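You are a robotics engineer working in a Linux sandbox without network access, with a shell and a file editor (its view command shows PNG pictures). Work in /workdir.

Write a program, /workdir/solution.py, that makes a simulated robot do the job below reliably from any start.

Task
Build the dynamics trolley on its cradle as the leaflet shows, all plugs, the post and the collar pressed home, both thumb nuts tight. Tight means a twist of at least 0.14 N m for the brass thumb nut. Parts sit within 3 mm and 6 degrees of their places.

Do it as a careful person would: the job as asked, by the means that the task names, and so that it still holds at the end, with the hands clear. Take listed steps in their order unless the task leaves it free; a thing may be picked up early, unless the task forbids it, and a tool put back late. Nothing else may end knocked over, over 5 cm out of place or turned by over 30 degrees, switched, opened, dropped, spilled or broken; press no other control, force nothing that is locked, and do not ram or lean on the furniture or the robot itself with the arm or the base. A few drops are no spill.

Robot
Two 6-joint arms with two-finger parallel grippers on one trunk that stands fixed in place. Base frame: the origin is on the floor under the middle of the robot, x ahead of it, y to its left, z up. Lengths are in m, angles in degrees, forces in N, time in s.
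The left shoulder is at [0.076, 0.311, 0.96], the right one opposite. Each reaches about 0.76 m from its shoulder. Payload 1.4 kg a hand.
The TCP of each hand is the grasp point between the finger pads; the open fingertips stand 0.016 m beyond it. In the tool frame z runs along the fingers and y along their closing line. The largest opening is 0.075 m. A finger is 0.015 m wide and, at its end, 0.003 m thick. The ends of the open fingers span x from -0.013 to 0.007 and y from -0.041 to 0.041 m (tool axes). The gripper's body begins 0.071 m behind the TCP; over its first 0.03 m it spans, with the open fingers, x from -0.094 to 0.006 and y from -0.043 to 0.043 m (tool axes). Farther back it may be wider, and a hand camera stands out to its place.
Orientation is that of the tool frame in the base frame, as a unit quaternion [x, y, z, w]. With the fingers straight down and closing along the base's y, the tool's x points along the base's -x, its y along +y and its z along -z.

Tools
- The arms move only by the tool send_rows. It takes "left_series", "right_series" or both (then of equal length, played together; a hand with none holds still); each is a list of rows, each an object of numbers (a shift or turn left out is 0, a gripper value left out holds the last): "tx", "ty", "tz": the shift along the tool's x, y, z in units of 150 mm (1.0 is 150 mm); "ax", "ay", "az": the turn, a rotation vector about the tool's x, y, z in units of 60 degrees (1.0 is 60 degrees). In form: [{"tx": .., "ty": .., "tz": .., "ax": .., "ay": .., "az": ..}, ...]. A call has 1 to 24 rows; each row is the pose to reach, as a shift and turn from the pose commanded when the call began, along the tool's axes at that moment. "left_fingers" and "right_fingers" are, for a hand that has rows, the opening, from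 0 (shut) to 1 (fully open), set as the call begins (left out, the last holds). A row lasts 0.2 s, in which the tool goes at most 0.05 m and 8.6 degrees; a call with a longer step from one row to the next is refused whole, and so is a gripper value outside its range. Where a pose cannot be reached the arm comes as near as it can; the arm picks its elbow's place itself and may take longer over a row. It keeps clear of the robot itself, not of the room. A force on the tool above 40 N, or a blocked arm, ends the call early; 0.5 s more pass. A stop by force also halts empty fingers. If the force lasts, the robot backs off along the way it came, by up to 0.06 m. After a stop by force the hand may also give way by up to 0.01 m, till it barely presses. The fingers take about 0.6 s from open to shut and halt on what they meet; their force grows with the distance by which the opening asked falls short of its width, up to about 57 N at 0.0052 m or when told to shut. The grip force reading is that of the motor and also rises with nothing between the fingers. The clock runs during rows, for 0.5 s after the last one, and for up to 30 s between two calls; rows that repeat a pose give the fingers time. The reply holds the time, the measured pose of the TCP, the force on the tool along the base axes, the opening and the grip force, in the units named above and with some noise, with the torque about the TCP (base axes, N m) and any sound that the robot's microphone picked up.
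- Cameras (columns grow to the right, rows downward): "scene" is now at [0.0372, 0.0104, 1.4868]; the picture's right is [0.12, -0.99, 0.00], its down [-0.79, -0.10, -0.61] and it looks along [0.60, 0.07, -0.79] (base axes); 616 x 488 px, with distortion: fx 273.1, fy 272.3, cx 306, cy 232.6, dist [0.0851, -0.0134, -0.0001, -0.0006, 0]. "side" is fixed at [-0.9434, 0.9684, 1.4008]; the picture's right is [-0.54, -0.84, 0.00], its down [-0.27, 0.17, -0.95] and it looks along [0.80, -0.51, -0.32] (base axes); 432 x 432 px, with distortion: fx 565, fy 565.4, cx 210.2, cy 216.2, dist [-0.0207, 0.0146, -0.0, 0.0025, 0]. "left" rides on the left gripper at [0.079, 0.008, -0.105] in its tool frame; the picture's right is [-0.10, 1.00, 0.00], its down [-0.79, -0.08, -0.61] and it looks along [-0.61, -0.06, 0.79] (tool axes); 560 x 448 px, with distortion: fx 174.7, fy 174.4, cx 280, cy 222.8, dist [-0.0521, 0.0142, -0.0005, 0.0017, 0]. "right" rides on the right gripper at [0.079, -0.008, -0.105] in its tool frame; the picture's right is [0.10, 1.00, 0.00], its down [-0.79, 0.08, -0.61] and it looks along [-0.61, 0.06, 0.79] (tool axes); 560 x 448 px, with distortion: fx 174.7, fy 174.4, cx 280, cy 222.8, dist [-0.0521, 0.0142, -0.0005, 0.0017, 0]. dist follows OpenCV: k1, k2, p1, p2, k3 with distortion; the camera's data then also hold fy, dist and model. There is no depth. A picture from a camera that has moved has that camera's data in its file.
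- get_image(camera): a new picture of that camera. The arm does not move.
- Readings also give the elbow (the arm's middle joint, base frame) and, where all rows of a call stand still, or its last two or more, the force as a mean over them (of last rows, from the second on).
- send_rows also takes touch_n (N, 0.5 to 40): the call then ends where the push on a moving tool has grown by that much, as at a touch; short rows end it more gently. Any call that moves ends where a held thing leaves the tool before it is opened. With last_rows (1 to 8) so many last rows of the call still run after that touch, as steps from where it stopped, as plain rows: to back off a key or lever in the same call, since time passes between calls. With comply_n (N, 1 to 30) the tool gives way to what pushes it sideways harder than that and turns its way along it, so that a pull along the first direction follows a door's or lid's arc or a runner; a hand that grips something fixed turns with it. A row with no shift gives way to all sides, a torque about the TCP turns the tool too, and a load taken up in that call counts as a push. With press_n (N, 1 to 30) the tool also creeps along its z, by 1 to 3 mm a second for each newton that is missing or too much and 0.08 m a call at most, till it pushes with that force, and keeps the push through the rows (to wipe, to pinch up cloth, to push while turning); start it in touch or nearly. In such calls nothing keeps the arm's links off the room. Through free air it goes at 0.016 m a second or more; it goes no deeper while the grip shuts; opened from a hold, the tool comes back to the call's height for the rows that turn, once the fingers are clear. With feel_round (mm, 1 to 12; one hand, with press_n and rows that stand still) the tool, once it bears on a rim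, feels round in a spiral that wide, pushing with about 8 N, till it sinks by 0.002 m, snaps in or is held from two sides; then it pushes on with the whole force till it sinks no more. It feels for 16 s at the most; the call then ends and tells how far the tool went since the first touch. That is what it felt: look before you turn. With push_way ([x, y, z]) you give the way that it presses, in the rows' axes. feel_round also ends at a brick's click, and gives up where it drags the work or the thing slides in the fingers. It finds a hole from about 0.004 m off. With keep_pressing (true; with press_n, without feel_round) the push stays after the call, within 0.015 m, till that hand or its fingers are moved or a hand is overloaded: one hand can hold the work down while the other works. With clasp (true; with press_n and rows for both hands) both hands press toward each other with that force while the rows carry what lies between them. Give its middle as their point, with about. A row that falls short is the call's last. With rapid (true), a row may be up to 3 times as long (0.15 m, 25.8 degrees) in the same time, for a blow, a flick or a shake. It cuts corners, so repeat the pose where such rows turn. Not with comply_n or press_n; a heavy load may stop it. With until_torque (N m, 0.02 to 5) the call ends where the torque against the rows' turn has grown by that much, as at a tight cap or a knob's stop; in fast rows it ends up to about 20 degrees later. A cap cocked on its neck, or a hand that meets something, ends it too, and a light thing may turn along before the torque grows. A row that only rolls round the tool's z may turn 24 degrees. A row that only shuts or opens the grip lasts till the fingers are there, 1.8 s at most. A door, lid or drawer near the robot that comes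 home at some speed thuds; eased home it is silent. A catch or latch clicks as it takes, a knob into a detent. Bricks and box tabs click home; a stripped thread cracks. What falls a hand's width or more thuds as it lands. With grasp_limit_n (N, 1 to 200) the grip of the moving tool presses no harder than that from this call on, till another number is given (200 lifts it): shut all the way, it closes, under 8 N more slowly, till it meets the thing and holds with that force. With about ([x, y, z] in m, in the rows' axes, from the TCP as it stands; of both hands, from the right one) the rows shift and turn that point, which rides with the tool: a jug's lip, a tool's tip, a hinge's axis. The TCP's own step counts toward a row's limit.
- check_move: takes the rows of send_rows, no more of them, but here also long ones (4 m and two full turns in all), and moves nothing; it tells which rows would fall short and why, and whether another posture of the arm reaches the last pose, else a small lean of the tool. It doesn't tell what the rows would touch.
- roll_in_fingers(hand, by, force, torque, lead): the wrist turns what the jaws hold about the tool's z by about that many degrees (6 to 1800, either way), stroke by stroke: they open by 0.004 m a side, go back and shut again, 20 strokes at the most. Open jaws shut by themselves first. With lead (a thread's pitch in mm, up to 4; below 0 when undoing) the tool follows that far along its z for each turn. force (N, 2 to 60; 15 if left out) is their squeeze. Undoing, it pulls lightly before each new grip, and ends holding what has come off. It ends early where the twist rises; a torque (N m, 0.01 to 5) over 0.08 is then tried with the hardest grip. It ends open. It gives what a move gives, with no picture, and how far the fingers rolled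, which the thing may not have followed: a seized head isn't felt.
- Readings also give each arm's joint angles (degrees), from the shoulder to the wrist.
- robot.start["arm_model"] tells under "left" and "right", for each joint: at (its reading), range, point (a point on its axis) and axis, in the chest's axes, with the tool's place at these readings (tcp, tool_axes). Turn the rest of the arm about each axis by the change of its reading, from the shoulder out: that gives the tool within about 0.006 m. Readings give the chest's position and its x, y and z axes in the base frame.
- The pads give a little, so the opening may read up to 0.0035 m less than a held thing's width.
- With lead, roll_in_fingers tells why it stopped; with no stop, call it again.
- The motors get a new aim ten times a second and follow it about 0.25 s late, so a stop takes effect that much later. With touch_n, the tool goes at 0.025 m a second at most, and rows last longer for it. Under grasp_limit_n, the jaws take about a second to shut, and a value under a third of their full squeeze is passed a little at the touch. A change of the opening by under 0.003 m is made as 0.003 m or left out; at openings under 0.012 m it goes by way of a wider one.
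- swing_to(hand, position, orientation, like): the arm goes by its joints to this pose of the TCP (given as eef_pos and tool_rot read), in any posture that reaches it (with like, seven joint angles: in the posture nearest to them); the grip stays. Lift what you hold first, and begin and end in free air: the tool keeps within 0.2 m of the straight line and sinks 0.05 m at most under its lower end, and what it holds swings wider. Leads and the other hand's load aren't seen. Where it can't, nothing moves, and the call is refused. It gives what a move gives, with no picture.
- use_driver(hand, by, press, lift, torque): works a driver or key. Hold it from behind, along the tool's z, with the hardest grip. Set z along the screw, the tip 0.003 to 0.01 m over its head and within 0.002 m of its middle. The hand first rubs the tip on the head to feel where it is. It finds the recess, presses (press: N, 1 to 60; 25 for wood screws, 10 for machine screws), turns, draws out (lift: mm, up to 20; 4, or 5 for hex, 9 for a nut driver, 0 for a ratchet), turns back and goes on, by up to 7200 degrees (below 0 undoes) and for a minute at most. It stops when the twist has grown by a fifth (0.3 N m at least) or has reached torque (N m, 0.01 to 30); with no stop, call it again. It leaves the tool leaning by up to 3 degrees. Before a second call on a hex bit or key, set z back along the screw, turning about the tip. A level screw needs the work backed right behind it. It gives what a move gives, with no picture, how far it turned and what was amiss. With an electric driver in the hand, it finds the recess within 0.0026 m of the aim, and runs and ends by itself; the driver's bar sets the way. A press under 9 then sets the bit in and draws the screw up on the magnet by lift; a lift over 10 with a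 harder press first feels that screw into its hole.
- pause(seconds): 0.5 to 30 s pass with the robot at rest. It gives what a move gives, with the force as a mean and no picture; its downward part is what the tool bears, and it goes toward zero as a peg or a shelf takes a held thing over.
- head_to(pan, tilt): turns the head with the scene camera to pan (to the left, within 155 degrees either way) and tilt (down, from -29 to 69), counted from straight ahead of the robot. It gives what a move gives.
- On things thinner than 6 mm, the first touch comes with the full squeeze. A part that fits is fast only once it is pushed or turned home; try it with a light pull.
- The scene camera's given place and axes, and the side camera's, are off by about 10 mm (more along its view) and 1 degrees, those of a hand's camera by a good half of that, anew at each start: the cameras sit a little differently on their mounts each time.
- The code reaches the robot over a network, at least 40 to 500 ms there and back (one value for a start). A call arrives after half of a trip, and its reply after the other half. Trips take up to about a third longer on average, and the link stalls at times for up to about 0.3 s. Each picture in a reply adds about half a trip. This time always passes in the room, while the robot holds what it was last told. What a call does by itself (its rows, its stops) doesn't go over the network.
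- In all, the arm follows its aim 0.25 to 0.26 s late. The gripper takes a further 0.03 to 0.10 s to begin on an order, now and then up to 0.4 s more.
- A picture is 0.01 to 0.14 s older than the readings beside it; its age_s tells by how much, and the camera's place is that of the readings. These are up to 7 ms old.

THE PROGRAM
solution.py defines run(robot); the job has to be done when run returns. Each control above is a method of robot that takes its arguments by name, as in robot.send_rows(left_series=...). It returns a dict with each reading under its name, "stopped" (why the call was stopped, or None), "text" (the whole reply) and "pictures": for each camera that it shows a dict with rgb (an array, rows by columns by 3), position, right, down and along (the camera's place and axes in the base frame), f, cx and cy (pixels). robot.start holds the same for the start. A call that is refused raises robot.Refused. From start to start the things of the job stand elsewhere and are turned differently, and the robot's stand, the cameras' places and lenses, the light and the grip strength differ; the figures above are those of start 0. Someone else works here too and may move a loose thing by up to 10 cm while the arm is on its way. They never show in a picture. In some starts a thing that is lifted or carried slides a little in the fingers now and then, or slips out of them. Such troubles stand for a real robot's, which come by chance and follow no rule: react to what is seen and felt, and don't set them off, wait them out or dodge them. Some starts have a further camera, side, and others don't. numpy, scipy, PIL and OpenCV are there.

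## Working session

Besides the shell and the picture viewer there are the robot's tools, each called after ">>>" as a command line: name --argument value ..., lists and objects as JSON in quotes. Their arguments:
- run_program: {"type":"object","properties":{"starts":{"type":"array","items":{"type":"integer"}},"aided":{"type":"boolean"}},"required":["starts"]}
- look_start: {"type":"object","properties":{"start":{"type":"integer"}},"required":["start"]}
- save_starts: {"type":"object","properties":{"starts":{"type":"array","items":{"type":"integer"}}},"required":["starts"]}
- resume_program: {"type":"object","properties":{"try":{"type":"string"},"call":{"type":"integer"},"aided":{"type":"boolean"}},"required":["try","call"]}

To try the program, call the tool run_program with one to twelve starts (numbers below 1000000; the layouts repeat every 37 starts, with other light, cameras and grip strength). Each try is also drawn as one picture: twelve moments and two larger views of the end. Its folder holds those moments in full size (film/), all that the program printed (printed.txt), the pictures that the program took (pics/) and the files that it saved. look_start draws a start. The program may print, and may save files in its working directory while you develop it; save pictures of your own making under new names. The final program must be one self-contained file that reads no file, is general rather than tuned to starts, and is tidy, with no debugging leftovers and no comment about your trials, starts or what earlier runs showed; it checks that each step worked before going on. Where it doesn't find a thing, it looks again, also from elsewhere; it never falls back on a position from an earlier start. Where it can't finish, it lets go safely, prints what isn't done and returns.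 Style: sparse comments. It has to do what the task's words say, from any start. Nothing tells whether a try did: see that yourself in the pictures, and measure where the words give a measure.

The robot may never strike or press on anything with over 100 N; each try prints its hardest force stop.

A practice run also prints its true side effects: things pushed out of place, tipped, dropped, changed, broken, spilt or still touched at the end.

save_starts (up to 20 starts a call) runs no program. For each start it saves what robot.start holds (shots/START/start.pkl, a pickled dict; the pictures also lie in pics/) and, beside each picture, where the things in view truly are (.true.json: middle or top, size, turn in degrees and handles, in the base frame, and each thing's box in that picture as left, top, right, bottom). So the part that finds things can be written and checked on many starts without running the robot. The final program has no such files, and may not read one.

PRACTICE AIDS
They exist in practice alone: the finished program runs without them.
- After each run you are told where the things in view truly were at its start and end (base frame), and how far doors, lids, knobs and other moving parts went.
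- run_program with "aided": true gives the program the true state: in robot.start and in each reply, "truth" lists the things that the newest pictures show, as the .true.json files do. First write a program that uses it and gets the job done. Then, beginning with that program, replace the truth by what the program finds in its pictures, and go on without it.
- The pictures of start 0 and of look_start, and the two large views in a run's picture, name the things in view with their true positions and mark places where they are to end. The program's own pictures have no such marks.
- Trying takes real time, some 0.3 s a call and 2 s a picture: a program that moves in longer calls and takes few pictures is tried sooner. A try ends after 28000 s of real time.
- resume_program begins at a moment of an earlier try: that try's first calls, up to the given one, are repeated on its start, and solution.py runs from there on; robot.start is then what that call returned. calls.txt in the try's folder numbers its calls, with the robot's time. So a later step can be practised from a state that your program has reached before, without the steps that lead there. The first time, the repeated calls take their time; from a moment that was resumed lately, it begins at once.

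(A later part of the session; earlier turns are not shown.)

```bash
cd /workdir && cat src/j_build.py
```

```text
class Handler(Planner):
    """Picks parts up, passes them on and lays them down."""

    def holder(self, part):
        return part.parent if part.parent in self.hands else None

    def grip_on(self, part):
        hand = part.parent
        return Grip(hand, inv(part.local), hand.width)

    def way_out(self, hand, tool, width):
        """An opening, and the direction in which the open fingers get clear most freely."""
        options, back = [], -tool[:3, 2]
        inward = unit((hand.chain.points[0] - tool[:3, 3]) * (1, 1, 0))
        for play, way in itertools.product((PLAY, PLAY + 4, PLAY + 10), unit(np.array([EZ, EZ + back, back, back + 0.6 * inward]))):
            opening = min(max(width + play, 13), 75)
            tools = np.array([at(*way * d) @ tool for d in range(0, 46, 5)])
            gaps = self.gaps(tools, hand_points(hand.name, opening), 7)
            options.append((gaps.min() + 0.5 * gaps.mean() + 0.3 * min(hand.room(tools).min(), 8), opening, way))
        return max(options, key=lambda option: option[0])[1:]

    def let_go(self, hand):
        hand.held = None
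        opening, way = self.way_out(hand, hand.pose, max(hand.width, hand.opening - PLAY))
        self.relax(hand, opening)
        self.slide(hand, at(*way * 40) @ hand.pose, 8)

    def back_off(self, hand):
        """Leaves a part to the other hand."""
        hand.held = None
        self.relax(hand, max(hand.width + PLAY, hand.opening, 13))
        self.slide(hand, hand.pose @ at(z=-55), 8)

    def shut(self, hand, part, width, squeeze):
        self.relax(hand, 0, grasp_limit_n=squeeze)
        hand.width, hand.emptied = width, False
        for _ in range(3):
            if hand.opening > width + 1:
                self.relax(hand)
        if not self.grips_something(hand) or hand.opening > width + 2:
            raise Trouble(f'the {hand.name} fingers missed the {part.name}')

    @staticmethod
    def grips_something(hand):
        return hand.opening > hand.width - 4.5 and not (hand.emptied and hand.opening < 3)

    def close_on(self, part, grip, way, squeeze=200):
        """Lines the open fingers up short of a part, goes in along the way and shuts them."""
        hand, tool = grip.hand, part.pose @ grip.pose
        near = at(*way * ((hand.pose[:3, 3] - tool[:3, 3]) @ way)) @ tool
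        self.settle(hand, near, apply(near, (0, 0, 12)), spread((1.2, 1.2, 2.5), 1.5), 3)
        self.slide(hand, tool, 6, free=False)
        if self.settle(hand, tool, apply(tool, (0, 0, 12)), spread((0.9, 0.9, 0.8), 1.5), 4) > 4:
            raise Trouble(f'the {hand.name} fingers do not get to the {part.name}')
        self.shut(hand, part, grip.width, squeeze)
        hand.held = part

    def approach(self, part, grip):
        """Brings the open fingers close to a part that stands still and makes sure that it is there; returns their way out."""
        hand = grip.hand
        opening, way = self.way_out(hand, part.pose @ grip.pose, grip.width)
        self.travel(hand, at(*way * 45) @ part.pose @ grip.pose, opening)
        first = self.look(hand, *self.surroundings(part), part).get(part, 0)
        if first >= part.kind.shows:
            self.slide(hand, at(*way * 18) @ part.pose @ grip.pose)
        if first < part.kind.shows or self.look(hand, *self.surroundings(part), part).get(part, 1) < part.kind.shows - 0.1:
            raise Trouble(f'the {part.name} is not where it was')
        return way

    def grasp(self, part, grip, squeeze=200):
        self.close_on(part, grip, self.approach(part, grip), squeeze)
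        part.loosen(spread((0.4, 0.4, 0.1), (0.3, 0.3, 1)))
        self.look(grip.hand, *self.surroundings(part), part)
        part.attach(grip.hand)
        part.loosen(spread(0.25, 0.7))
        self.slide(grip.hand, at(z=32) @ grip.hand.pose, 6, free=False)
        part.loosen(spread((0.5, 0.1, 0.5), (0.3, 1.5, 0.3)), grip.hand.pose)

    def draw(self, card, whim):
        """Takes a card that stands too far off for a square grip: pinched lightly at its top, it swings flat to the pads."""
        poses, widths, costs, _ = card.kind.grips
        top = card.shape.high[:, 2].max()
        bites = top - apply(poses, TIPS)[..., 2].min(1)
        chosen = (bites > 7) & (bites < 11) & (poses[:, 2, 2] < -0.8) & (poses[:, 2, 3] > top)
        extra = costs[chosen] + whim * self.belief.random.random(chosen.sum())
        for pitch, side, hand in itertools.product(range(10, 46, 5), BOTH, self.hands):
            askew, width = at(z=top - 4) @ turn(EX, side * pitch) @ at(z=4 - top), 2 + 8 * np.tan(np.radians(pitch))
            stand = Stand(self, hand, card, card.pose @ askew, poses[chosen], np.full(len(extra), width + 4), 32, 0.5)
            stand.costs[hand.room(stand.tools) < 10] = np.inf
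            for i in stand.choice(extra, 3):
                flat = Grip(hand, inv(card.pose @ askew) @ stand.best(i)[1], widths[0])
                if self.plan(card, flat)[1]:
                    self.grasp(card, Grip(hand, askew @ flat.pose, width), 10)
                    card.local = card.local @ askew
                    card.loosen(spread((1.5, 0.3, 1.5), (1, 3, 1)), hand.pose)
                    return self.shut(hand, card, flat.width, 200)
        raise Trouble('no hand gets at the card')

    def study(self, eyes, part, *others):
        """Looks at a held part and at other things, and follows the part if it has slid in the fingers."""
        hand = self.holder(part)
        if not self.grips_something(hand):
            raise Trouble(f'the {part.name} slipped out')
        for eye in eyes:
            self.look(eye, *others)
        guesses = [(part.local, spread((shift, 0.1, shift), (0.2, 3 * shift, 0.2))) for shift in (0.15, 2, 5)]
        guesses += [(at(z=10) @ turn(EY, a) @ at(z=-10) @ part.local, guesses[2][1]) for a in (-25, 25, -50, 50)]
        if self.locate(part, eyes, guesses, hand.pose) < 0.15 and len(eyes) > 1 and hand.opening < 3:
            hand.emptied = True
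            raise Trouble(f'the {part.name} does not show in the fingers')

    def hand_over(self, part, grip):
        giver, taker = self.holder(part), grip.hand
        pose = self.meeting(part, self.grip_on(part), grip)
        if pose is None:
            raise Trouble(f'the hands cannot meet at the {part.name}')
        waiting, opening = pose @ grip.pose @ at(z=-45), max(grip.width + PLAY, 13)
        self.travel(giver, pose @ inv(part.local))
        if self.route(taker, taker.joints(waiting)) is None:
            self.travel(taker, waiting, opening)
            self.travel(giver, pose @ inv(part.local), shoo=False)
        self.travel(taker, part.pose @ grip.pose @ at(z=-45), opening, shoo=False)
        self.study([giver, taker], part)
        if self.hands_gap(self.grip_on(part), grip) < 1:
            raise Trouble(f'the {part.name} has slid in the fingers')
        self.slide(taker, part.pose @ grip.pose @ at(z=-22))
        self.study([giver, taker], part)
        self.close_on(part, grip, -taker.pose[:3, 2])
        part.loosen(spread(0.3, 1))
        self.look(giver, part)
        self.look(taker, part)
        part.attach(taker)
        self.back_off(giver)
        part.loosen(spread(0.3, 1))
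        self.study([taker, giver], part)

    def set_down(self, part):
        """Lays a held part on a free spot of the table."""
        hand, kind = self.holder(part), part.kind
        near = self.table.shape.low[0, 0] + 55
        spots = np.array([(near + x, y, TABLE) for x in range(0, 150, 20) for y in range(-240, 241, 30)], float)
        free = self.gaps(np.eye(4), spots[:, None] + 12 * EZ, 150, [self.table]) - kind.shape.radius
        spots = spots[np.argsort(-np.minimum(free, 40) - 0.03 * hand.side * spots[:, 1])[:8]]
        rests = [rest @ same for rest in resting_poses(kind) for same in kind.same]
        hanging = turn(EY, 180) @ part.local
        rests.append(at(*-apply(hanging, kind.shape.centre) * (1, 1, 0)) @ hanging)
        points, options = np.vstack([self.load_points(hand), hand_points(hand.name, hand.opening + PLAY)]), []
        for rest in rests:
            tool = rest @ inv(part.local)
            tool = at(z=0.5 - apply(tool, points)[:, 2].min()) @ tool
            drop = apply(tool @ part.local, kind.shape.corners)[:, 2].min()
            tools = np.array([at(*spot) @ turn(EZ, yaw) @ tool for spot in spots for yaw in range(0, 360, 20)])
            room = np.minimum(hand.room(tools), hand.room(at(z=40) @ tools))
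            costs = 0.3 * drop + tool[2, 2] + 3 * (rest is rests[-1]) - 0.03 * np.minimum(room, 25)
            options += [(cost, T) for cost, T in zip(costs[room > 6], tools[room > 6])]
        for _, tool in sorted(options, key=lambda option: option[0])[:300]:
            if self.gaps(tool, points, 12, [self.table]) >= 12:
                self.travel(hand, at(z=35) @ tool)
                self.slide(hand, tool, 5, free=False)
                part.attach(self.table)
                return self.let_go(hand)
        raise Trouble(f'there is no room to lay the {part.name} down')


class Fitter(Handler):
    """Sets held parts into their seats."""

    def watch(self, hand, part, tool):
        """Takes the free hand's camera to where it sees the seat from another side; returns that hand."""
        other, point = self.other(hand), apply(tool @ part.local, part.shape.centre)
        self.send(other, [other.aim], 13)
        tools, sights, lengths = self.viewpoints(other, point, 130, 0.03)
        own = unit(point - (tool @ hand.mount)[:3, 3])
        merits = norm(np.cross(sights, own)) * norm(sights[:, :2]) ** 0.5 / lengths
        points = apply(tools, np.vstack([hand_points(other.name, other.opening, False), (-44, 0, -150), (-44, 0, -200)]))
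        merits *= (other.side * (points[..., 1] - point[1])).min(1) > -45
        for q in (hand.q, hand.joints(tool)):
            merits *= hand.shape.distance(apply(inv(hand.pose_at(q)), points), 25).min(1) >= 25
            merits *= norm(points[:, :, None] - hand.spheres(q)[8:]).min((1, 2)) > 70
        bodies, found = self.bodies(), []
        wanted = [bodies.index(b) for b in self.family(part.carrier) + [part]]
        for k in np.argsort(-merits)[:min(np.count_nonzero(merits), 300)]:
            q = other.joints(tools[k])
            if (all(norm(sights[k] - sights[j]) > 0.15 for _, j in found)
                    and all(self.arms_gap(other, q, p, 22) >= 22 for p in (hand.q, hand.joints(tool)))
                    and self.clearance(other, [q], 20)[0] >= 20):
                scene = [(b.shape, tools[k] if b is other else b.pose) for b in bodies]
                outline = Outline(other.picture, tools[k] @ other.camera.local, scene, wanted)
                mine = outline.body == wanted[-1]
                near = ~mine & (norm(outline.points - point) < 60)
                found.append((merits[k] * np.sqrt(mine.sum() * near.sum()) * lengths[k] ** 0.5, k))
                if len(found) == 10:
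                    break
        for _, k in sorted(found, reverse=True):
            path = self.route(other, other.joints(tools[k]), 0)
            if path:
                self.follow(other, path)
                return [other]
        return []

    def offset(self, part):
        """The part's shift off its seat along the world's axes, and its angle to it."""
        seats = part.carrier.pose @ part.place @ part.kind.same
        seat = seats[np.argmax((seats[:, :3, :3] * part.pose[:3, :3]).sum((1, 2)))]
        turned = rotvec(seat[:3, :3].T @ part.pose[:3, :3])
        return part.pose[:3, 3] - seat[:3, 3], np.degrees(norm(turned[:2] if part.kind.round else turned))

    def height(self, part):
        return self.offset(part)[0][2]

    def is_started(self, part):
        shift, degrees = self.offset(part)
        return norm(shift[:2]) < 3 and degrees < 12 and shift[2] < part.travel - 3

    def is_home(self, part):
        shift, degrees = self.offset(part)
        return norm(shift[:2]) < 4 and degrees < 6 and shift[2] < (1.5 if part.kind.pressed else 3)

    def release(self, part):
        hand = self.holder(part)
        part.attach(part.carrier)
        self.let_go(hand)

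    def insert(self, part):
        """Carries a held part to its seat and works it in; returns the hands that have it in view."""
        hand, grip = self.holder(part), self.grip_on(part)
        stand = Stand(self, hand, part, part.carrier.pose @ part.place, grip.pose[None], np.array([grip.width]), part.travel + 10, 1, True)
        cost, tool = stand.best(0)
        if cost == np.inf:
            raise Trouble(f'the {part.name} cannot be set in with this grip')
        part.place = inv(part.carrier.pose) @ tool @ part.local
        self.travel(hand, at(z=part.travel + 17) @ tool)
        eyes = [hand] + self.watch(hand, part, tool)
        for back, span in ((0, 2.5), (2.5, 5.5), (1.5, 3.5), (3.5, 7.5)):
            if self.enter(part, eyes, back, span) and self.push_home(part, eyes):
                return eyes
            self.relax(hand)
            if self.height(part) < part.travel - 5:
                self.slide(hand, at(z=part.travel - self.height(part)) @ hand.pose, 4, free=False)
            self.sink(part, part.travel + 11)
            part.loosen(spread((0.5, 0.1, 0.5), (0.3, 2, 0.3)), hand.pose)
        raise Trouble(f'the {part.name} does not go in')

    def feelers(self, part, way=(0, 0)):
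        """Joint moves that take a held part 1 mm up, to the side and along, each of which can be made while it rests on something."""
        J, joints = self.holder(part).jacobian((part.carrier.pose @ part.place)[:3, 3]), np.eye(6)
        up = joints[1] / J[2, 1]
        options = [(joints[j] - up * J[2, j]) * sign for j in (2, 3) for sign in BOTH]
        along = max((move for move in options if J[:2] @ move @ way >= 0),
                    key=lambda move: norm(J[:2] @ move) / (abs(move[1]) * (1 if move[1] * up[1] < 0 else 4) + 0.1))
        moves = np.array([up, joints[0] / norm(J[:2, 0]), along / norm(J[:2] @ along)])
        return moves, moves[1:] @ J[:2].T

    def sink(self, part, height):
        """Brings a held part to a height with the shoulder alone, which does not go astray at a touch."""
        hand = self.holder(part)
        change = self.feelers(part)[0][0] * (height - self.height(part))
        self.follow(hand, [hand.q + change / 2, hand.q + change], free=False)

    def enter(self, part, eyes, back, span):
        """Lines the part up so far back of its seat, lowers it and feels along for the way in."""
        hand, travel, corner = self.holder(part), part.travel, part.kind.corner
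        (up, _, _), (_, along) = self.feelers(part)
        shift, lean = np.r_[-back * along, travel], np.eye(4)
        if corner.any():
            # A block goes in with one corner low, which the walls then stop in the right place.
            seat = part.carrier.pose @ part.place
            ahead = np.copysign(1, along @ seat[:2, :2])
            shift, span, lean = np.r_[-2.2 * seat[:2, :2] @ ahead, travel], max(span, 6.5), part.kind.rocked(*ahead)

        def ready(height):
            return hand.pose_at(hand.joints(at(*shift) @ part.carrier.pose @ part.place @ lean @ inv(part.local)) + height * up)

        self.study(eyes, part, *self.family(self.cradle))
        self.slide(hand, ready(7 + 2 * corner.any()), 5, free=False)
        self.study(eyes, part, *self.family(self.cradle))
        tool = ready(6 + 2 * corner.any())
        self.settle(hand, tool, (tool @ part.local)[:3, 3], spread((0.55, 0.55, 1.8), 1.0), 6)
        self.sink(part, travel - 5.5)
        return self.has_entered(part) or self.feel_along(part, along, span) or self.has_entered(part)

    def has_entered(self, part):
        hand = self.holder(part)
        if self.height(part) > part.travel - 3.5:
            self.push(hand, -(6 if part.kind.pressed else 2.5) * EZ, part.pose[:3, 3])
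            self.relax(hand)
        return self.height(part) < part.travel - 3.5

    def feel_along(self, part, along, span, strokes=8):
        """Draws the resting part from side to side and slowly along; returns whether it dropped in."""
        hand, (moves, ways) = self.holder(part), self.feelers(part, along)
        start, drag, lag = ways[1] @ self.offset(part)[0][:2], 3.0, 0.0
        for k in range(1, strokes + 1):
            way = (-1) ** k
            goal = np.array([2.8 * way, start + span * k / strokes])
            gap = goal - ways @ self.offset(part)[0][:2]
            change = np.array([-5, gap[0] + way * drag, max(gap[1] + lag, 0)]) @ moves
            self.send(hand, [hand.q + hand.bias + change + np.sign(change) * hand.friction(hand.q)] * 2)
            shift = self.offset(part)[0]
            if shift[2] < part.travel - 4.5:
                return True
            gap = goal - ways @ shift[:2]
            drag, lag = np.clip(drag + 0.6 * way * gap[0], 0, 12), np.clip(lag + 0.6 * gap[1], -2, 8)
        return False

    def push_home(self, part, eyes):
        """Takes a part that has entered down to its seat; returns whether it may be let go."""
        hand = self.holder(part)
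        if self.height(part) > 5.5 or not part.kind.pressed:
            self.slide(hand, at(z=-1) @ part.carrier.pose @ part.place @ inv(part.local), 4, free=False)
        if part.kind.pressed:
            self.press(hand, part, part.pose[:3, 3])
            if part.snapped:
                return True
        else:
            self.push(hand, -3 * EZ, part.pose[:3, 3])
            self.relax(hand)
            if self.height(part) < part.kind.falls:
                return True
        part.loosen(spread((0.7, 0.2, 1.5), (0.5, 3, 0.5)), hand.pose)
        self.study(eyes, part, *self.family(self.cradle))
        return self.is_started(part) if part.kind.pressed else self.height(part) < part.kind.falls + 1

    def press(self, hand, part, point):
        """Pushes down on a part, ever harder, till it snaps home."""
        outward = unit((point - hand.chain.points[0]) * (1, 1, 0))
        for size in (11, 15, 19, 22, 25, 28):
            # The arm counts as blocked when its aim lies too deep; a push that leans outward needs less depth.
            for force in (size * (slant * outward - EZ) for slant in (0, 0.12, 0.25, -0.15)):
                aim = self.push_aim(hand, force, point)
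                depth = unstep(inv(hand.chain.pose(hand.q)) @ hand.chain.pose(aim))
                if norm(depth[:3]) < 215 and np.degrees(norm(depth[3:])) < 35 and hand.chain.room(aim, 17) > 1:
                    break
            else:
                break
            self.push(hand, force, point)
            if part.snapped or norm(hand.force) > 33:
                break
        for size in (1.5, 0):
            self.push(hand, -size * EZ, point)

    def poke(self, part, choice):
        """Presses a part that stands in its seat home with the fingertips."""
        top = (part.carrier.pose @ part.place)[:3, 3] + part.kind.shape.high[:, 2].max() * EZ
        opening, options = part.kind.poke, []
        leans = np.array([turn(EZ, yaw) @ turn(EY, 180 - lean) for yaw in range(0, 360, 15) for lean in range(-60, 61, 10)])
        ends = apply(leans, TIPS)
        lowest = np.where(np.abs(ends[:, :1, 2] - ends[:, 1:, 2]) < 1, ends.mean(1), ends[np.arange(len(ends)), ends[..., 2].argmin(1)])
        leans[:, :3, 3] = top - lowest
        for hand in self.hands:
            room = np.minimum(hand.room(leans), hand.room(at(z=30) @ leans))
            tools, room = leans[room > 4], room[room > 4]
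            if len(tools):
                gaps = self.gaps(tools, hand_points(hand.name, opening), 5, [part])
                costs = 2 * tools[:, 2, 2] - 0.03 * np.minimum(room, 20) - 0.2 * gaps + 0.002 * norm(top - hand.chain.points[0])
                costs += 0.1 * np.abs(hand.joints(tools)[:, 5]) + 0.5 * choice * self.belief.random.random(len(costs))
                options += [(cost, hand, T) for cost, T in zip(costs[gaps > 1.5], tools[gaps > 1.5])]
        if not options:
            raise Trouble(f'no fingertip gets at the {part.name}')
        _, hand, tool = min(options, key=lambda option: option[0])
        self.travel(hand, at(z=self.height(part) + 30) @ tool, 25)
        self.look(hand, *self.family(self.cradle))
        top_now = apply(part.pose, part.kind.shape.high[:, 2].max() * EZ)
        tool, point = at(*top_now - top) @ tool, apply(inv(tool), top)
        up = np.eye(6)[1] / hand.jacobian(top_now)[2, 1]
        ready = hand.pose_at(hand.joints(tool) + 6 * up)
        self.slide(hand, ready, 6, opening=opening)
        self.settle(hand, ready, apply(ready, point), spread((0.8, 0.8, 2), 2.5), 4)
        self.follow(hand, [hand.q - 5 * up, hand.q - 10 * up], free=False)
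        self.press(hand, part, apply(hand.pose, point))
        self.slide(hand, at(z=35) @ hand.pose, 8, free=False)
        self.relax(hand, 25)
        return hand

    def review(self, part, eyes):
        """Looks how a part has come to rest at its seat; returns how well it shows."""
        self.chassis.loosen(spread((0.3, 0.3, 0.05), (0.05, 0.05, 0.2)))
        for eye in eyes:
            self.look(eye, *self.surroundings(part))
        guesses = [(part.local, spread((0.7, 0.7, 1.5), 2)), (part.place, spread(0.5, 1)), (part.local, spread(4, 8))]
        return self.locate(part, eyes, guesses)

    def confirm(self, part, eyes):
        """Sees that a part which has been let go is home, and presses it again if it has not snapped."""
        score = 1 if part.snapped else self.review(part, eyes)
        for choice in range(2):
            if part.kind.pressed and not part.snapped and self.is_started(part):
                hand = self.poke(part, choice)
                score = 1 if part.snapped else self.review(part, [hand])
        if part.kind.pressed:
            home = part.snapped or self.is_home(part) and score > part.kind.shows
        else:
            home = self.is_home(part) or score < 0.3
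        if not home:
            raise Trouble(f'the {part.name} is not home')
        part.put(part.carrier, part.place, spread(0.4, 0.5))
        part.seated = True
```

```bash
cd /workdir && cat src/k_turn.py src/l_run.py; cat dev/lib.py dev/go.py dev/mock.py dev/ed.py
```

```text
class Turner(Fitter):
    """Screws the thumb nuts down."""

    THREAD, FULL_TURN, NOTCH = 5.8, 2150, 15
    # The twist is taken well over the 0.14 N m that are asked, since the joints feel it only roughly.
    SQUEEZE, TIGHT = 42, 0.22

    def strokes(self, nut, seat):
        """A hand, and its grips in the seat's frame along the longest clockwise stroke that it can make."""
        poses, widths, costs, _ = nut.kind.grips
        chosen = np.flatnonzero((poses[:, 2, 2] < -0.3) & (costs < costs.min() + 1))
        best, count = (-np.inf, None, None), len(nut.kind.same)
        for hand in self.hands:
            stand = Stand(self, hand, nut, seat, poses[chosen], widths[chosen] + 4, 6, 1)
            for n, i in enumerate(chosen):
                ring = np.tile(stand.costs[n], 2)
                for first, length in itertools.product(range(count), range(4, 12)):
                    merit = length - 1.5 * ring[first:first + length].max() - 2 * costs[i]
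                    if merit > best[0]:
                        tools = stand.tools[n, (first + np.arange(length)[::-1]) % count]
                        gap = self.gaps(tools, hand_points(hand.name, widths[i] + PLAY + 4), 6.5, [nut]).min()
                        steady = np.abs(np.diff(hand.joints(tools), axis=0)).max() < 1
                        merit -= 0.7 * (6.5 - gap)
                        if steady and gap > 2.5 and merit > best[0]:
                            best = merit, hand, inv(seat) @ tools
        if best[1] is None:
            raise Trouble('no hand can turn the nut')
        return best[1:]

    def nut_place(self, nut, turned):
        return at(z=-self.THREAD * min(turned / self.FULL_TURN, 1)) @ nut.place

    def arc(self, hand, nut, grips, advance):
        """Joint angles along a stroke, which follows the thread and bears down a little."""
        places = [self.nut_place(nut, nut.turned + advance * k) for k in range(len(grips))]
        return list(hand.joints(at(z=-0.5) @ nut.carrier.pose @ np.array(places) @ grips))

    def twists(self, hand, nut, path):
        """Makes a stroke by half notches and yields the clockwise twist that the joints give at each."""
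        for before, q in zip(path, path[1:]):
            for half in np.linspace(before, q, 5)[1:].reshape(2, 2, 6):
                self.follow(hand, list(half), free=False)
                yield (hand.torque + np.cross(hand.pose[:3, 3] - nut.pose[:3, 3], hand.force) / 1000)[2]

    def tighten(self, nut):
        hand, grips = self.strokes(nut, nut.carrier.pose @ self.nut_place(nut, np.inf))
        width, sweep = nut.kind.grips[1][0], self.NOTCH * (len(grips) - 1)
        self.approach(nut, Grip(hand, grips[0], width + 4))
        self.slide(hand, nut.pose @ grips[0], 7, opening=width + PLAY + 4)

        def rewind():
            self.relax(hand, width + PLAY + 4)
            self.follow(hand, self.arc(hand, nut, grips, 0)[-2::-1])

        def take_hold():
            nut.local = self.nut_place(nut, nut.turned)
            if nut.turned % 500 < sweep:
                self.look(hand, *self.surroundings(nut))
            tool = nut.pose @ grips[0]
            self.settle(hand, tool, apply(tool, (0, 0, 12)), spread(1.3, 2), 3)
            self.shut(hand, nut, width, self.SQUEEZE)

        while nut.turned + sweep < self.FULL_TURN:
            take_hold()
            self.follow(hand, self.arc(hand, nut, grips, self.NOTCH)[1:], free=False)
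            nut.turned += sweep
            rewind()
        # Strokes with open fingers tell how much of the twist is the joints' own friction.
        idle = []
        for _ in range(2):
            idle.append(list(self.twists(hand, nut, self.arc(hand, nut, grips, 0))))
            rewind()
        felt, limit, tight = [0], nut.turned + sweep + 450, False
        while nut.turned < limit and not tight:
            take_hold()
            for twist, friction in zip(self.twists(hand, nut, self.arc(hand, nut, grips, self.NOTCH)), np.mean(idle, 0)):
                nut.turned += self.NOTCH / 2
                felt.append(twist - friction)
                tight = np.mean(felt[-2:]) > self.TIGHT + 0.08 * (nut.turned < self.FULL_TURN + 20)
                if tight:
                    break
            else:
                rewind()
        self.let_go(hand)
        nut.put(nut.carrier, self.nut_place(nut, np.inf), spread((0.3, 0.3, 2.5), 0.5))
        self.look(hand, *self.family(self.cradle))
        left = self.height(nut) + self.THREAD
        if not tight or left > 2.5:
            nut.turned = self.FULL_TURN * np.clip(1 - left / self.THREAD, 0, 0.9)
            raise Trouble('the nut is not tight')
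        nut.put(nut.carrier, self.nut_place(nut, np.inf), spread(0.3, 0.5))
class Builder(Turner):
    """Works through the leaflet and deals with what goes wrong."""

    ATTEMPTS = 6

    def __init__(self, robot):
        super().__init__(robot)
        self.todo = list(STEPS)

    def bring(self, part, attempt):
        """Takes a part from wherever it is to its seat; returns the hands that have it in view."""
        whim, grips = 0.5 * attempt, None
        if self.holder(part):
            if attempt % 3 != 2:
                _, grips = self.plan(part, self.grip_on(part), whim)
            if grips is None:
                self.set_down(part)
        if part.snapped:
            return []
        if grips is None:
            if attempt or not part.found:
                eye = self.refind(part)
                if self.is_home(part) or part.kind.pressed and self.is_started(part) and attempt < 3:
                    return [eye]
            _, grips = self.plan(part, None, whim)
            if grips is None and part.name == 'card':
                self.draw(part, whim)
                return self.bring(part, 3 * attempt)
            if grips is None:
                raise Trouble(f'no grip brings the {part.name} to its place')
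            self.grasp(part, grips[0])
        for grip in grips[1:]:
            self.hand_over(part, grip)
        eyes = self.insert(part)
        self.release(part)
        return eyes

    def withdraw(self):
        """Gets both hands into free air, whatever they were doing."""
        for hand in self.hands:
            self.relax(hand)
            if not hand.synced:
                with contextlib.suppress(Trouble):
                    self.swing(hand, hand.q + hand.bias)
            if hand.held and hand.held.parent is hand and not self.grips_something(hand):
                self.lose(hand.held, hand.pose[:3, 3])
            if hand.held and hand.held.parent is not hand:
                hand.held = None
        for hand in sorted(self.hands, key=lambda hand: hand.held is not None):
            other, part = self.other(hand), hand.held
            if not part and other.held and norm(hand.pose[:3, 3] - other.pose[:3, 3]) < 150:
                self.back_off(hand)
            elif part and (part.snapped or part.kind.pressed and self.is_started(part)):
                self.release(part)
            elif self.clearance(hand, [hand.q], 10)[0] < 10:
                if part:
                    self.slide(hand, at(z=part.travel + 10) @ hand.pose, 6, free=False)
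                else:
                    self.let_go(hand)

    def persist(self, what, action):
        """Calls an action with the number of the attempt till it works."""
        for attempt in range(self.ATTEMPTS):
            try:
                if attempt:
                    self.withdraw()
                return action(attempt)
            except FAULTS as trouble:
                print(f'{what.capitalize()}, attempt {attempt + 1}: {trouble}.')
        raise Trouble(f'{what} failed')

    def lean(self, card):
        """Lets the card go in a little aslant, as its slot allows, if the arms are too short to hold it upright there."""
        poses, widths, costs, _ = card.kind.grips
        for degrees, hand in itertools.product((0, 1.5, -1.5, 3, -3, 4.5, -4.5), self.hands):
            stand = Stand(self, hand, card, card.carrier.pose @ card.place @ turn(EX, degrees), poses, widths, card.travel + 18, 1)
            stand.costs[hand.room(stand.tools) < 12] = np.inf
            if len(stand.choice(costs, 6)) == 6:
                card.place = card.place @ turn(EX, degrees)
                return

    def mount(self, name, carrier, place, travel):
        part = self.current = min((p for p in self.parts if p.name == name and not p.seated), key=lambda p: not p.found)
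        part.carrier, part.place, part.travel = next(b for b in self.things if b.name == carrier), place, travel

        if name == 'card':
            self.lean(part)

        def fit(attempt):
            eyes = self.bring(part, attempt) if not part.seated else []
            if not part.seated:
                self.confirm(part, eyes)
            for eye in eyes[1:]:
                self.travel(eye, eye.home)

        self.persist(f'fitting the {name}', fit)
        if name == 'nut':
            self.persist('tightening the nut', lambda attempt: self.tighten(part))

    def build(self):
        self.persist('looking round', lambda attempt: self.survey())
        while self.todo:
            self.mount(*self.todo[0])
            del self.todo[0]
        self.persist('parking the hands', lambda attempt: self.park())

    def give_up(self):
        """Lays down what is held and takes the hands away, as far as that can be done."""
        def lay_down():
            for part in filter(self.holder, self.parts):
                self.set_down(part)

        for action in (self.withdraw, lay_down, self.park):
            try:
                action()
            except FAULTS as trouble:
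                print(f'While clearing away: {trouble}.')


def run(robot):
    builder = Builder(robot)
    try:
        builder.build()
    except Trouble as trouble:
        builder.give_up()
        print(f'Stopped: {trouble}. Not done:', ', '.join(name for name, *_ in builder.todo) or 'parking the hands')
    else:
        print('The trolley is built.')
import sys,os,pickle,time,glob,traceback,json
sys.path.insert(0,'/workdir/dev')
for _f in sorted(glob.glob('/workdir/src/*.py')): exec(compile(open(_f).read(),_f,'exec'))
np.set_printoptions(precision=2,suppress=True,linewidth=170)
from show import grid,lab
from truth import things
def overlay(pic,cam,bodies,wanted,scale=3,box=None,flip=True):
    im=cv2.resize(np.clip(pic.rgb[...,::-1],0,255).astype(np.uint8),None,fx=scale,fy=scale,interpolation=cv2.INTER_CUBIC)
    o=Outline(pic,cam,[(b.shape,b.pose) for b in bodies],[bodies.index(b) for b in wanted],3)
    if len(o.uv):
        for (u,v),m in zip((o.uv+.5)*scale-.5,o.match()): cv2.circle(im,(int(u*16),int(v*16)),13,(0,255,0) if m>.3 else (255,0,255),-1,cv2.LINE_AA,4)
    if box: im=im[box[1]*scale:box[3]*scale,box[0]*scale:box[2]*scale]
    return cv2.rotate(im,cv2.ROTATE_180) if flip else im
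class Rec:
    """Records all calls."""
    def __init__(s,robot,n=0): s.robot=robot; s.start=robot.start; s.Refused=robot.Refused; s.log=[]; s.n=n; s.t=0; s.truth=s.last_truth=None
    def __getattr__(s,name):
        if name.startswith('__'): raise AttributeError(name)
        def f(**k):
            r=getattr(s.robot,name)(**k); s.n+=1; s.log.append((s.n,name,k,r)); s.t=r.get('time_s',s.t)
            if 'truth' in r: s.last_truth=r['truth']
            if 'truth' in r and name=='get_image': s.truth=r['truth']
            return r
        return f
    def save(s): pickle.dump((s.start,s.log),open('log.pkl','wb'))
class Replay:
    Refused=RuntimeError
    def __init__(s,run): s.start,s.log=pickle.load(open(glob.glob(f'/workdir/runs/{run}/log.pkl')[0],'rb')); s.i=0; s.n=0; s.t=0; s.truth=s.last_truth=None
    def __getattr__(s,name):
        if name.startswith('__'): raise AttributeError(name)
        def f(**k):
            n,nm,kk,r=s.log[s.i]; assert nm==name,(n,nm,name); s.i+=1; s.n=n; s.t=r.get('time_s',s.t)
            if 'truth' in r: s.last_truth=r['truth']
            if 'truth' in r and name=='get_image': s.truth=r['truth']
            return r
        return f
def dump(c,name):
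    r=c.robot; c.robot=None
    try:
        class P(pickle.Pickler):
            def persistent_id(s,o):
                for k,v in c.kinds.items():
                    if o is v: return ('kind',k)
                    if o is v.shape: return ('shape',k)
                if o is c.kinds: return ('kinds',0)
        for h in c.hands: h.picture._tones={}
        P(open(name,'wb')).dump(c)
    finally: c.robot=r
def load(name,robot=None):
    kinds=make_kinds()
    class U(pickle.Unpickler):
        def persistent_load(s,p): return kinds if p[0]=='kinds' else kinds[p[1]] if p[0]=='kind' else kinds[p[1]].shape
    c=U(open(name,'rb')).load(); c.robot=robot; return c
def fmt(v,n=1): return '['+' '.join(f'{x:.{n}f}' for x in np.ravel(v))+']'
def six(d): return fmt(d[:3])+fmt(np.degrees(d[3:]))
NAMES={'wheel set':'wheel set','ballast block':'ballast','trolley deck':'deck','brass mass':'brass mass','red mass':'red mass','timing card':'card','axle keeper':'keeper','brass thumb nut':'nut','mass post':'post','grip collar':'collar','card clip':'clip','red buffer':'buffer','tow hitch':'tow eye'}
def talkative(base):
    class Dev(base):
        def say(s,*a): print(f'#{s.robot.n} {s.robot.t:.0f}s',*a,flush=True)
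        def call(s,control,**k):
            r=super().call(control,**k)
            extra=[l for l in r['text'].split('\n') if l.strip() and not l.startswith(('time_s','left_','right_','chest','head')) and 'joints allow' not in l]
            if extra: s.say('   TEXT',' | '.join(extra)[:400],fmt(max((h.force for h in s.hands),key=norm)))
            return r
        def look(s,hand,*wanted):
            sc=super().look(hand,*wanted); s.compare()
            if wanted:
                p=s.current if s.current in wanted else None; first=wanted[0]
                if p or not (s.current and s.holder(s.current)): s.say(f'  look {hand.name[0]}',first.name,f'{sc.get(first,9):.2f}',*([p.name,f'{sc.get(p,9):.2f}'] if p else []))
                s.picture(hand,p or s.current or first,wanted)
            return sc
        def true(s,part,ref=None):
            ts=[t for t in s.robot.last_truth or [] if NAMES.get(t['name'])==part.name]
            if not ts: return 'T?'
            t=min(ts,key=lambda t:norm(np.array(t['centre'])*1000-part.middle))
            return 'T'+fmt(np.array(t['centre'])*1000-(part.middle if ref is None else ref))+f"/{t['tilt']}"
        def state(s,part):
            o=s.offset(part); h=s.holder(part)
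            return fmt(o[0])+f'{o[1]:.0f} '+s.true(part,apply(part.carrier.pose@part.place,part.shape.centre))+(' F'+fmt(h.force,0) if h else '')
        def locate(s,part,eyes,*a):
            before=part.local.copy(); t=time.time(); r=super().locate(part,eyes,*a)
            s.say('  locate',''.join(e.name[0] for e in eyes),f'{r:.2f}','moved',six(unstep(inv(before)@part.local)),s.true(part),f'{time.time()-t:.0f}s' if time.time()-t>4 else '')
            for e in eyes: s.picture(e,part,list(dict.fromkeys(s.family(s.cradle)+[part])),e.pn)
            return r
        def take_picture(s,hand):
            r=super().take_picture(hand)
            if hand: hand.pn=s.robot.n
            return r
        def sink(s,part,h):
            if h<part.travel: s.say('  ready',s.state(part))
            super().sink(part,h); s.say('  sunk',s.state(part))
        def has_entered(s,part):
            n=s.robot.n; r=super().has_entered(part)
            if s.robot.n>n: s.say('  pushed',r,s.state(part))
            return r
        def feel_along(s,part,*a):
            n=s.robot.n; r=super().feel_along(part,*a); s.say('  felt',r,s.robot.n-n,s.state(part)); return r
        def enter(s,part,eyes,*a):
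            r=super().enter(part,eyes,*a); s.say('ENTER',part.name,a,r,'lean',round(np.degrees(np.arccos(-eyes[0].pose[2,2]))),len(eyes)); return r
        def push(s,hand,force,point):
            super().push(hand,force,point)
            if norm(force)>8: s.say('  press',fmt(force,0),s.state(s.current),fmt(hand.force,0))
        def push_home(s,part,eyes):
            r=super().push_home(part,eyes); s.say('HOME',part.name,r,part.snapped,s.state(part)); return r
        def review(s,part,eyes):
            r=super().review(part,eyes); s.say('REVIEW',part.name,f'{r:.2f}',s.state(part)); return r
        def poke(s,part,*a):
            s.say('POKE',part.name); return super().poke(part,*a)
        def follow(s,hand,path,*a,**k):
            try: super().follow(hand,path,*a,**k)
            except Trouble: s.say('FOLLOW',fmt(np.degrees(path[-1])),fmt(np.degrees(hand.q-path[-1]))); raise
        def persist(s,what,action):
            def act(attempt):
                try: return action(attempt)
                except Exception as e:
                    s.say('TROUBLE',type(e).__name__,e,'<'.join(f.name+str(f.lineno) for f in traceback.extract_tb(e.__traceback__)[::-1] if 'lib.py' not in f.filename)); raise
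            return super().persist(what,act)
        def compare(s):
            told=s.__dict__.setdefault('_told',{})
            for t in s.robot.truth or []:
                ps=[p for p in s.parts if p.name==NAMES.get(t['name'])]
                if ps and all(p.found for p in ps) and s.robot.n>14:
                    d=min((np.array(t['centre'])*1000-apply(p.pose,p.shape.centre) for p in ps),key=norm)
                    if norm(d)>9 and norm(told.get(t['name'],0)-d)>6: s.say('  TRUTH',t['name'],fmt(d,0),t['centre'],t['yaw'],t['tilt']); told[t['name']]=d
        def settle(s,hand,*a,**k):
            n=s.robot.n; r=super().settle(hand,*a,**k)
            if r>1: s.say(f'  settle {r:.2f} in',s.robot.n-n)
            return r
        def picture(s,hand,p,wanted,n=None):
            n=n or s.robot.n
            os.makedirs('ov',exist_ok=True)
            uv=hand.picture.project(apply(inv(hand.camera.pose),apply(p.pose,p.shape.centre)))
            u,v=np.clip(uv,(90,70),hand.picture.size-(90,70)).astype(int)
            try: cv2.imwrite(f'ov/{n:04d}.jpg',lab(overlay(hand.picture,hand.camera.pose,s.bodies(),list(wanted),3,(u-90,v-70,u+90,v+70)),f'{n} {hand.name[0]} {p.name}'))
            except Exception as e: print(e)
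        def twists(s,*a):
            out=[]
            try:
                for t in super().twists(*a): out.append(t); yield t
            finally: s.say('  twists',fmt(out,2),a[1].turned,f'{a[0].opening:.1f}')
        def strokes(s,*a):
            h,g=super().strokes(*a); s.say('STROKES',h.name,len(g),round(np.degrees(np.arccos(-g[0,2,2])))); return h,g
        def close_on(s,part,grip,*a):
            try: super().close_on(part,grip,*a)
            finally: s.say('  closed',f'{grip.hand.opening:.1f}/{grip.width:.1f}',six(unstep(inv(part.pose@grip.pose)@grip.hand.pose)))
        def plan(s,part,*a):
            t=time.time(); r=super().plan(part,*a); s.focus=part
            lean=lambda T:round(np.degrees(np.arccos(np.clip(-T[2,2],-1,1))))
            s.say('PLAN',part.name,f'{r[0]:.1f}',[(g.hand.name[0],round(float(g.width)),lean(part.pose@g.pose)) for g in r[1] or []],f'{time.time()-t:.0f}s'); return r
        def inspect(s,part,spot):
            r=super().inspect(part,spot); s.say('inspect',part.name,fmt(spot),r,six(unstep(part.pose))); return r
    Dev.__qualname__=Dev.__name__='Dev'; globals()['Dev']=Dev
    return Dev
def sheet(run,ns,cols=3):
    d=glob.glob(f'/workdir/runs/{run}*')[0]
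    fs=[f for f in sorted(glob.glob(d+'/ov/*.jpg')) if int(f[-8:-4]) in ns]
    grid([cv2.imread(f) for f in fs],cols)
import contextlib
TOP=globals().get('Builder') or Turner
def refresh(c):
    c.cradle.shape=cradle_shape(); c.chassis.shape=chassis_shape()
@contextlib.contextmanager
def quiet():
    with open('log.txt','w') as f, contextlib.redirect_stdout(f): yield
    print(''.join(open('log.txt').readlines()[-1:])[:200])
def zoom(run,ns,cols=3,crop=(120,90,420,330),s=1):
    d=glob.glob(f'/workdir/runs/{run}*')[0]; ims=[]
    for n in ns:
        im=cv2.imread(f'{d}/ov/{n:04d}.jpg')[crop[1]:crop[3],crop[0]:crop[2]]; ims.append(lab(cv2.resize(im,None,fx=s,fy=s,interpolation=cv2.INTER_AREA if s<1 else cv2.INTER_CUBIC),n))
    grid(ims,cols)
"""python3 dev/go.py FIRST LAST [RUN CALL]: writes a dev solution.py"""
import sys,glob
a,b=sys.argv[1:3]
if len(sys.argv)>3:
    d=glob.glob(f'/workdir/runs/{sys.argv[3]}*')[0]
    init=f"r=Rec(robot,{sys.argv[4]}); c=load('{d}/s{sys.argv[4]}.pkl',r); refresh(c)"; first='pass'
else: init='r=Rec(robot); c=Dev(r)'; first="c.persist('survey',lambda a:c.survey()); c.say('surveyed'); dump(c,f's{r.n}.pkl')"
open('/workdir/solution.py','w').write(f'''import sys; sys.path.insert(0,'/workdir/dev')
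from lib import *
Dev=talkative(TOP)
def run(robot):
    {init}
    with quiet():
        try:
            {first}
            for k in range({a},{b}):
                c.mount(*STEPS[k]); c.say('DONE',k,STEPS[k][0]); dump(c,f's{{r.n}}.pkl')
            c.park()
        except Exception: traceback.print_exc(file=sys.stdout); dump(c,f'x{{r.n}}.pkl')
    r.save()
''')
import sys; sys.path.insert(0,'/workdir/tmp')
from pl import *
def mock(c,verbose=False):
    W={}
    def follow(hand,path,**k):
        hand.q=hand.aim=path[-1]; c.rows=getattr(c,'rows',0)+len(path)
        if k.get('opening') is not None: hand.opening=k['opening']
    def send(hand,aims,opening=None,**k):
        if opening is not None: hand.opening=opening or W[hand]
    co,w=c.close_on,c.watch
    def close_on(p,g,w): W[g.hand]=g.width; co(p,g,w)
    def watch(hand,part,*a):
        t=time.time(); r=w(hand,part,*a); s=[part.pose[:3,3]-h.camera.pose[:3,3] for h in [hand]+r]
        c.seen=(f'{norm(s[1]):.0f}mm{np.degrees(np.arccos(unit(s[0])@unit(s[1]))):.0f}d' if r else 'NOEYE')+(f'({time.time()-t:.0f}s)' if time.time()-t>4 else ''); return r
    c.follow,c.send,c.close_on,c.watch=follow,send,close_on,watch
    c.look=lambda h,*w:{b:1 for b in w}; c.swing=lambda *a:None; c.settle=lambda *a,**k:0; c.push=lambda *a,**k:None; c.study=lambda *a:None; c.review=lambda *a:1; c.has_entered=lambda p:True
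    return c
class Edit:
    def __init__(s,f): s.f='/workdir/'+(f if '/' in f else [x for x in ('src/'+y for y in __import__('os').listdir('/workdir/src')) if x.startswith('src/'+f+'_')][0]); s.s=open(s.f).read()
    def __call__(s,a,b):
        assert a in s.s,a
        s.s=s.s.replace(a,b); open(s.f,'w').write(s.s); return s
    def between(s,a,b,new):
        i=s.s.index(a); j=s.s.index(b,i) if b else len(s.s); s.s=s.s[:i]+new+s.s[j:]; open(s.f,'w').write(s.s); return s
```

```bash
cd /workdir && cat tmp/pl.py tmp/all.py; cat tmp/cd.py | head -40
```

```text
import sys; sys.path.insert(0,'/workdir/dev')
from lib import *
LAY=pickle.load(open('/workdir/tmp/layouts.pkl','rb'))
st=pickle.load(open('/workdir/shots/0/start.pkl','rb'))
KINDS=make_kinds()
def world(s,flip=0,cls=None):
    class R: start=st
    c=(cls or Planner)(R()); L=LAY[s]
    C=L['C'].copy()
    if s in (8,12,13,14,15,21,25,34,36): C[:2,3]=min(3,round(((L['L'][0,3]+L['R'][0,3])/2+45-438)/50))*50+438, round((L['R'][1,3]+312)/50)*50
    for b,T in zip([c.cradle]+c.boards,(C,L['L'],L['R'])): b.local=at(z=-TABLE)@T
    for p in c.parts: p.kind=KINDS[p.name]
    c.table.shape,c.room.shape=room_shapes(*c.cradle.pose[:2,3])
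    ks=[p for p in c.parts if p.name=='keeper']
    for k in L['keepers']:
        if k['centre'][2]<.755:
            p=ks.pop(); p.parent=c.table; p.local=at(k['centre'][0]*1000,k['centre'][1]*1000,8.6)@turn(EZ,k['yaw']+180*flip)@turn(EX,90)@at(z=-2)
    for h in c.hands: h.q=h.home
    return c
def desc(c,part,seat,chain):
    if chain is None: return 'NONE'
    lean=lambda T:round(np.degrees(np.arccos(np.clip(-T[2,2],-1,1))))
    g=chain[-1]; S=Stand(c,g.hand,part,seat,g.pose[None],np.array([g.width]),part.travel+10,1); T=S.best(0)[1]
    return f"{lean(part.pose@chain[0].pose)}"+''.join(f"{g.hand.name[0].upper()}{'xyz'[np.abs(g.pose[:3,1]).argmax()] if not part.kind.round else ''}" for g in chain)+f"{lean(T)}"
def assign(c,k):
    name,carrier,place,travel=STEPS[k]
    part=[p for p in c.parts if p.name==name and not p.seated][0]
    part.carrier,part.place,part.travel=[b for b in c.things if b.name==carrier][0],place,travel
    return part
def seat_it(p): p.parent,p.local,p.seated=p.carrier,p.place,True
if __name__=='__main__':
  only=list(map(int,sys.argv[2].split(','))) if sys.argv[2]!='all' else range(17)
  for s in map(int,sys.argv[3:]):
    c=world(s,int(sys.argv[1])); out=[]; t=time.time()
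    for k in range(17):
        part=assign(c,k)
        if k in only:
            t1=time.time(); cost,chain=c.plan(part); out.append(f"{part.name[:4]}{'_' if part.parent is c.table else ''}:{desc(c,part,part.carrier.pose@part.place,chain)}/{cost:.0f}"+(f'({time.time()-t1:.0f}s)' if time.time()-t1>8 else ''))
        seat_it(part)
    print(s,c.cradle.pose[:2,3].round(-1).astype(int),' '.join(out),round(time.time()-t),flush=True)
import sys; sys.path.insert(0,'/workdir/dev')
from mock import *
for s in map(int,sys.argv[2:]):
    c=mock(world(s,int(sys.argv[1]),Builder)); out=[]; t=time.time(); pl=c.plan
    def plan(part,*a):
        r=pl(part,*a); c.d=desc(c,part,part.carrier.pose@part.place,r[1]); return r
    c.plan=plan
    for k in range(17):
        c.seen=''; p=assign(c,k); name=p.name; p.turned=0
        try:
            c.current=p; e=c.bring(p,0)
            if p.kind.pressed: p.local=at(z=3)@p.place; c.poke(p,0)
            seat_it(p); [c.travel(x,x.home) for x in e[1:]]; out.append(f'{name[:4]}:{c.d} {c.seen}')
            if name=='nut':
                h,g=c.strokes(p,p.carrier.pose@c.nut_place(p,np.inf)); out[-1]+=f' {h.name[0]}{len(g)}@{np.degrees(np.arccos(-g[0,2,2])):.0f}'
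                c.approach(p,Grip(h,g[0],25)); c.slide(h,p.pose@g[0]); c.follow(h,c.arc(h,p,g,15)); c.let_go(h); p.local=c.nut_place(p,np.inf)
        except Trouble as e:
            out.append(f'{name[:4]}:{c.d} !!{e}@'+'<'.join(f.name+str(f.lineno) for f in traceback.extract_tb(e.__traceback__)[2:4]))
            seat_it(p)
            for h in c.hands: h.held=None; h.q=h.home
    print(s,c.cradle.pose[:2,3].round(-1).astype(int),' | '.join(out),round(time.time()-t),flush=True)
import sys; sys.path.insert(0,'/workdir/tmp')
from pl import *
for s in range(37):
    c=world(s)
    for k in range(16): seat_it(assign(c,k))
    part=assign(c,16); poses,widths,costs,_=part.kind.grips; out=[]
    for nm,P,lift in (('pick',part.pose,24),('seat',part.carrier.pose@part.place,26)):
        for h in c.hands:
            S=Stand(c,h,part,P,poses,widths,lift,1); ch=S.choice(costs,1)
            out.append(f"{nm}{h.name[0]}:"+(f"{np.degrees(np.arccos(-S.best(ch[0])[1][2,2])):.0f}" if ch else '--'))
    print(s,c.cradle.pose[:2,3].round(-1).astype(int),part.pose[:2,3].round(),round(np.degrees(np.arctan2(part.pose[1,0],part.pose[0,0]))),*out,flush=True)
```

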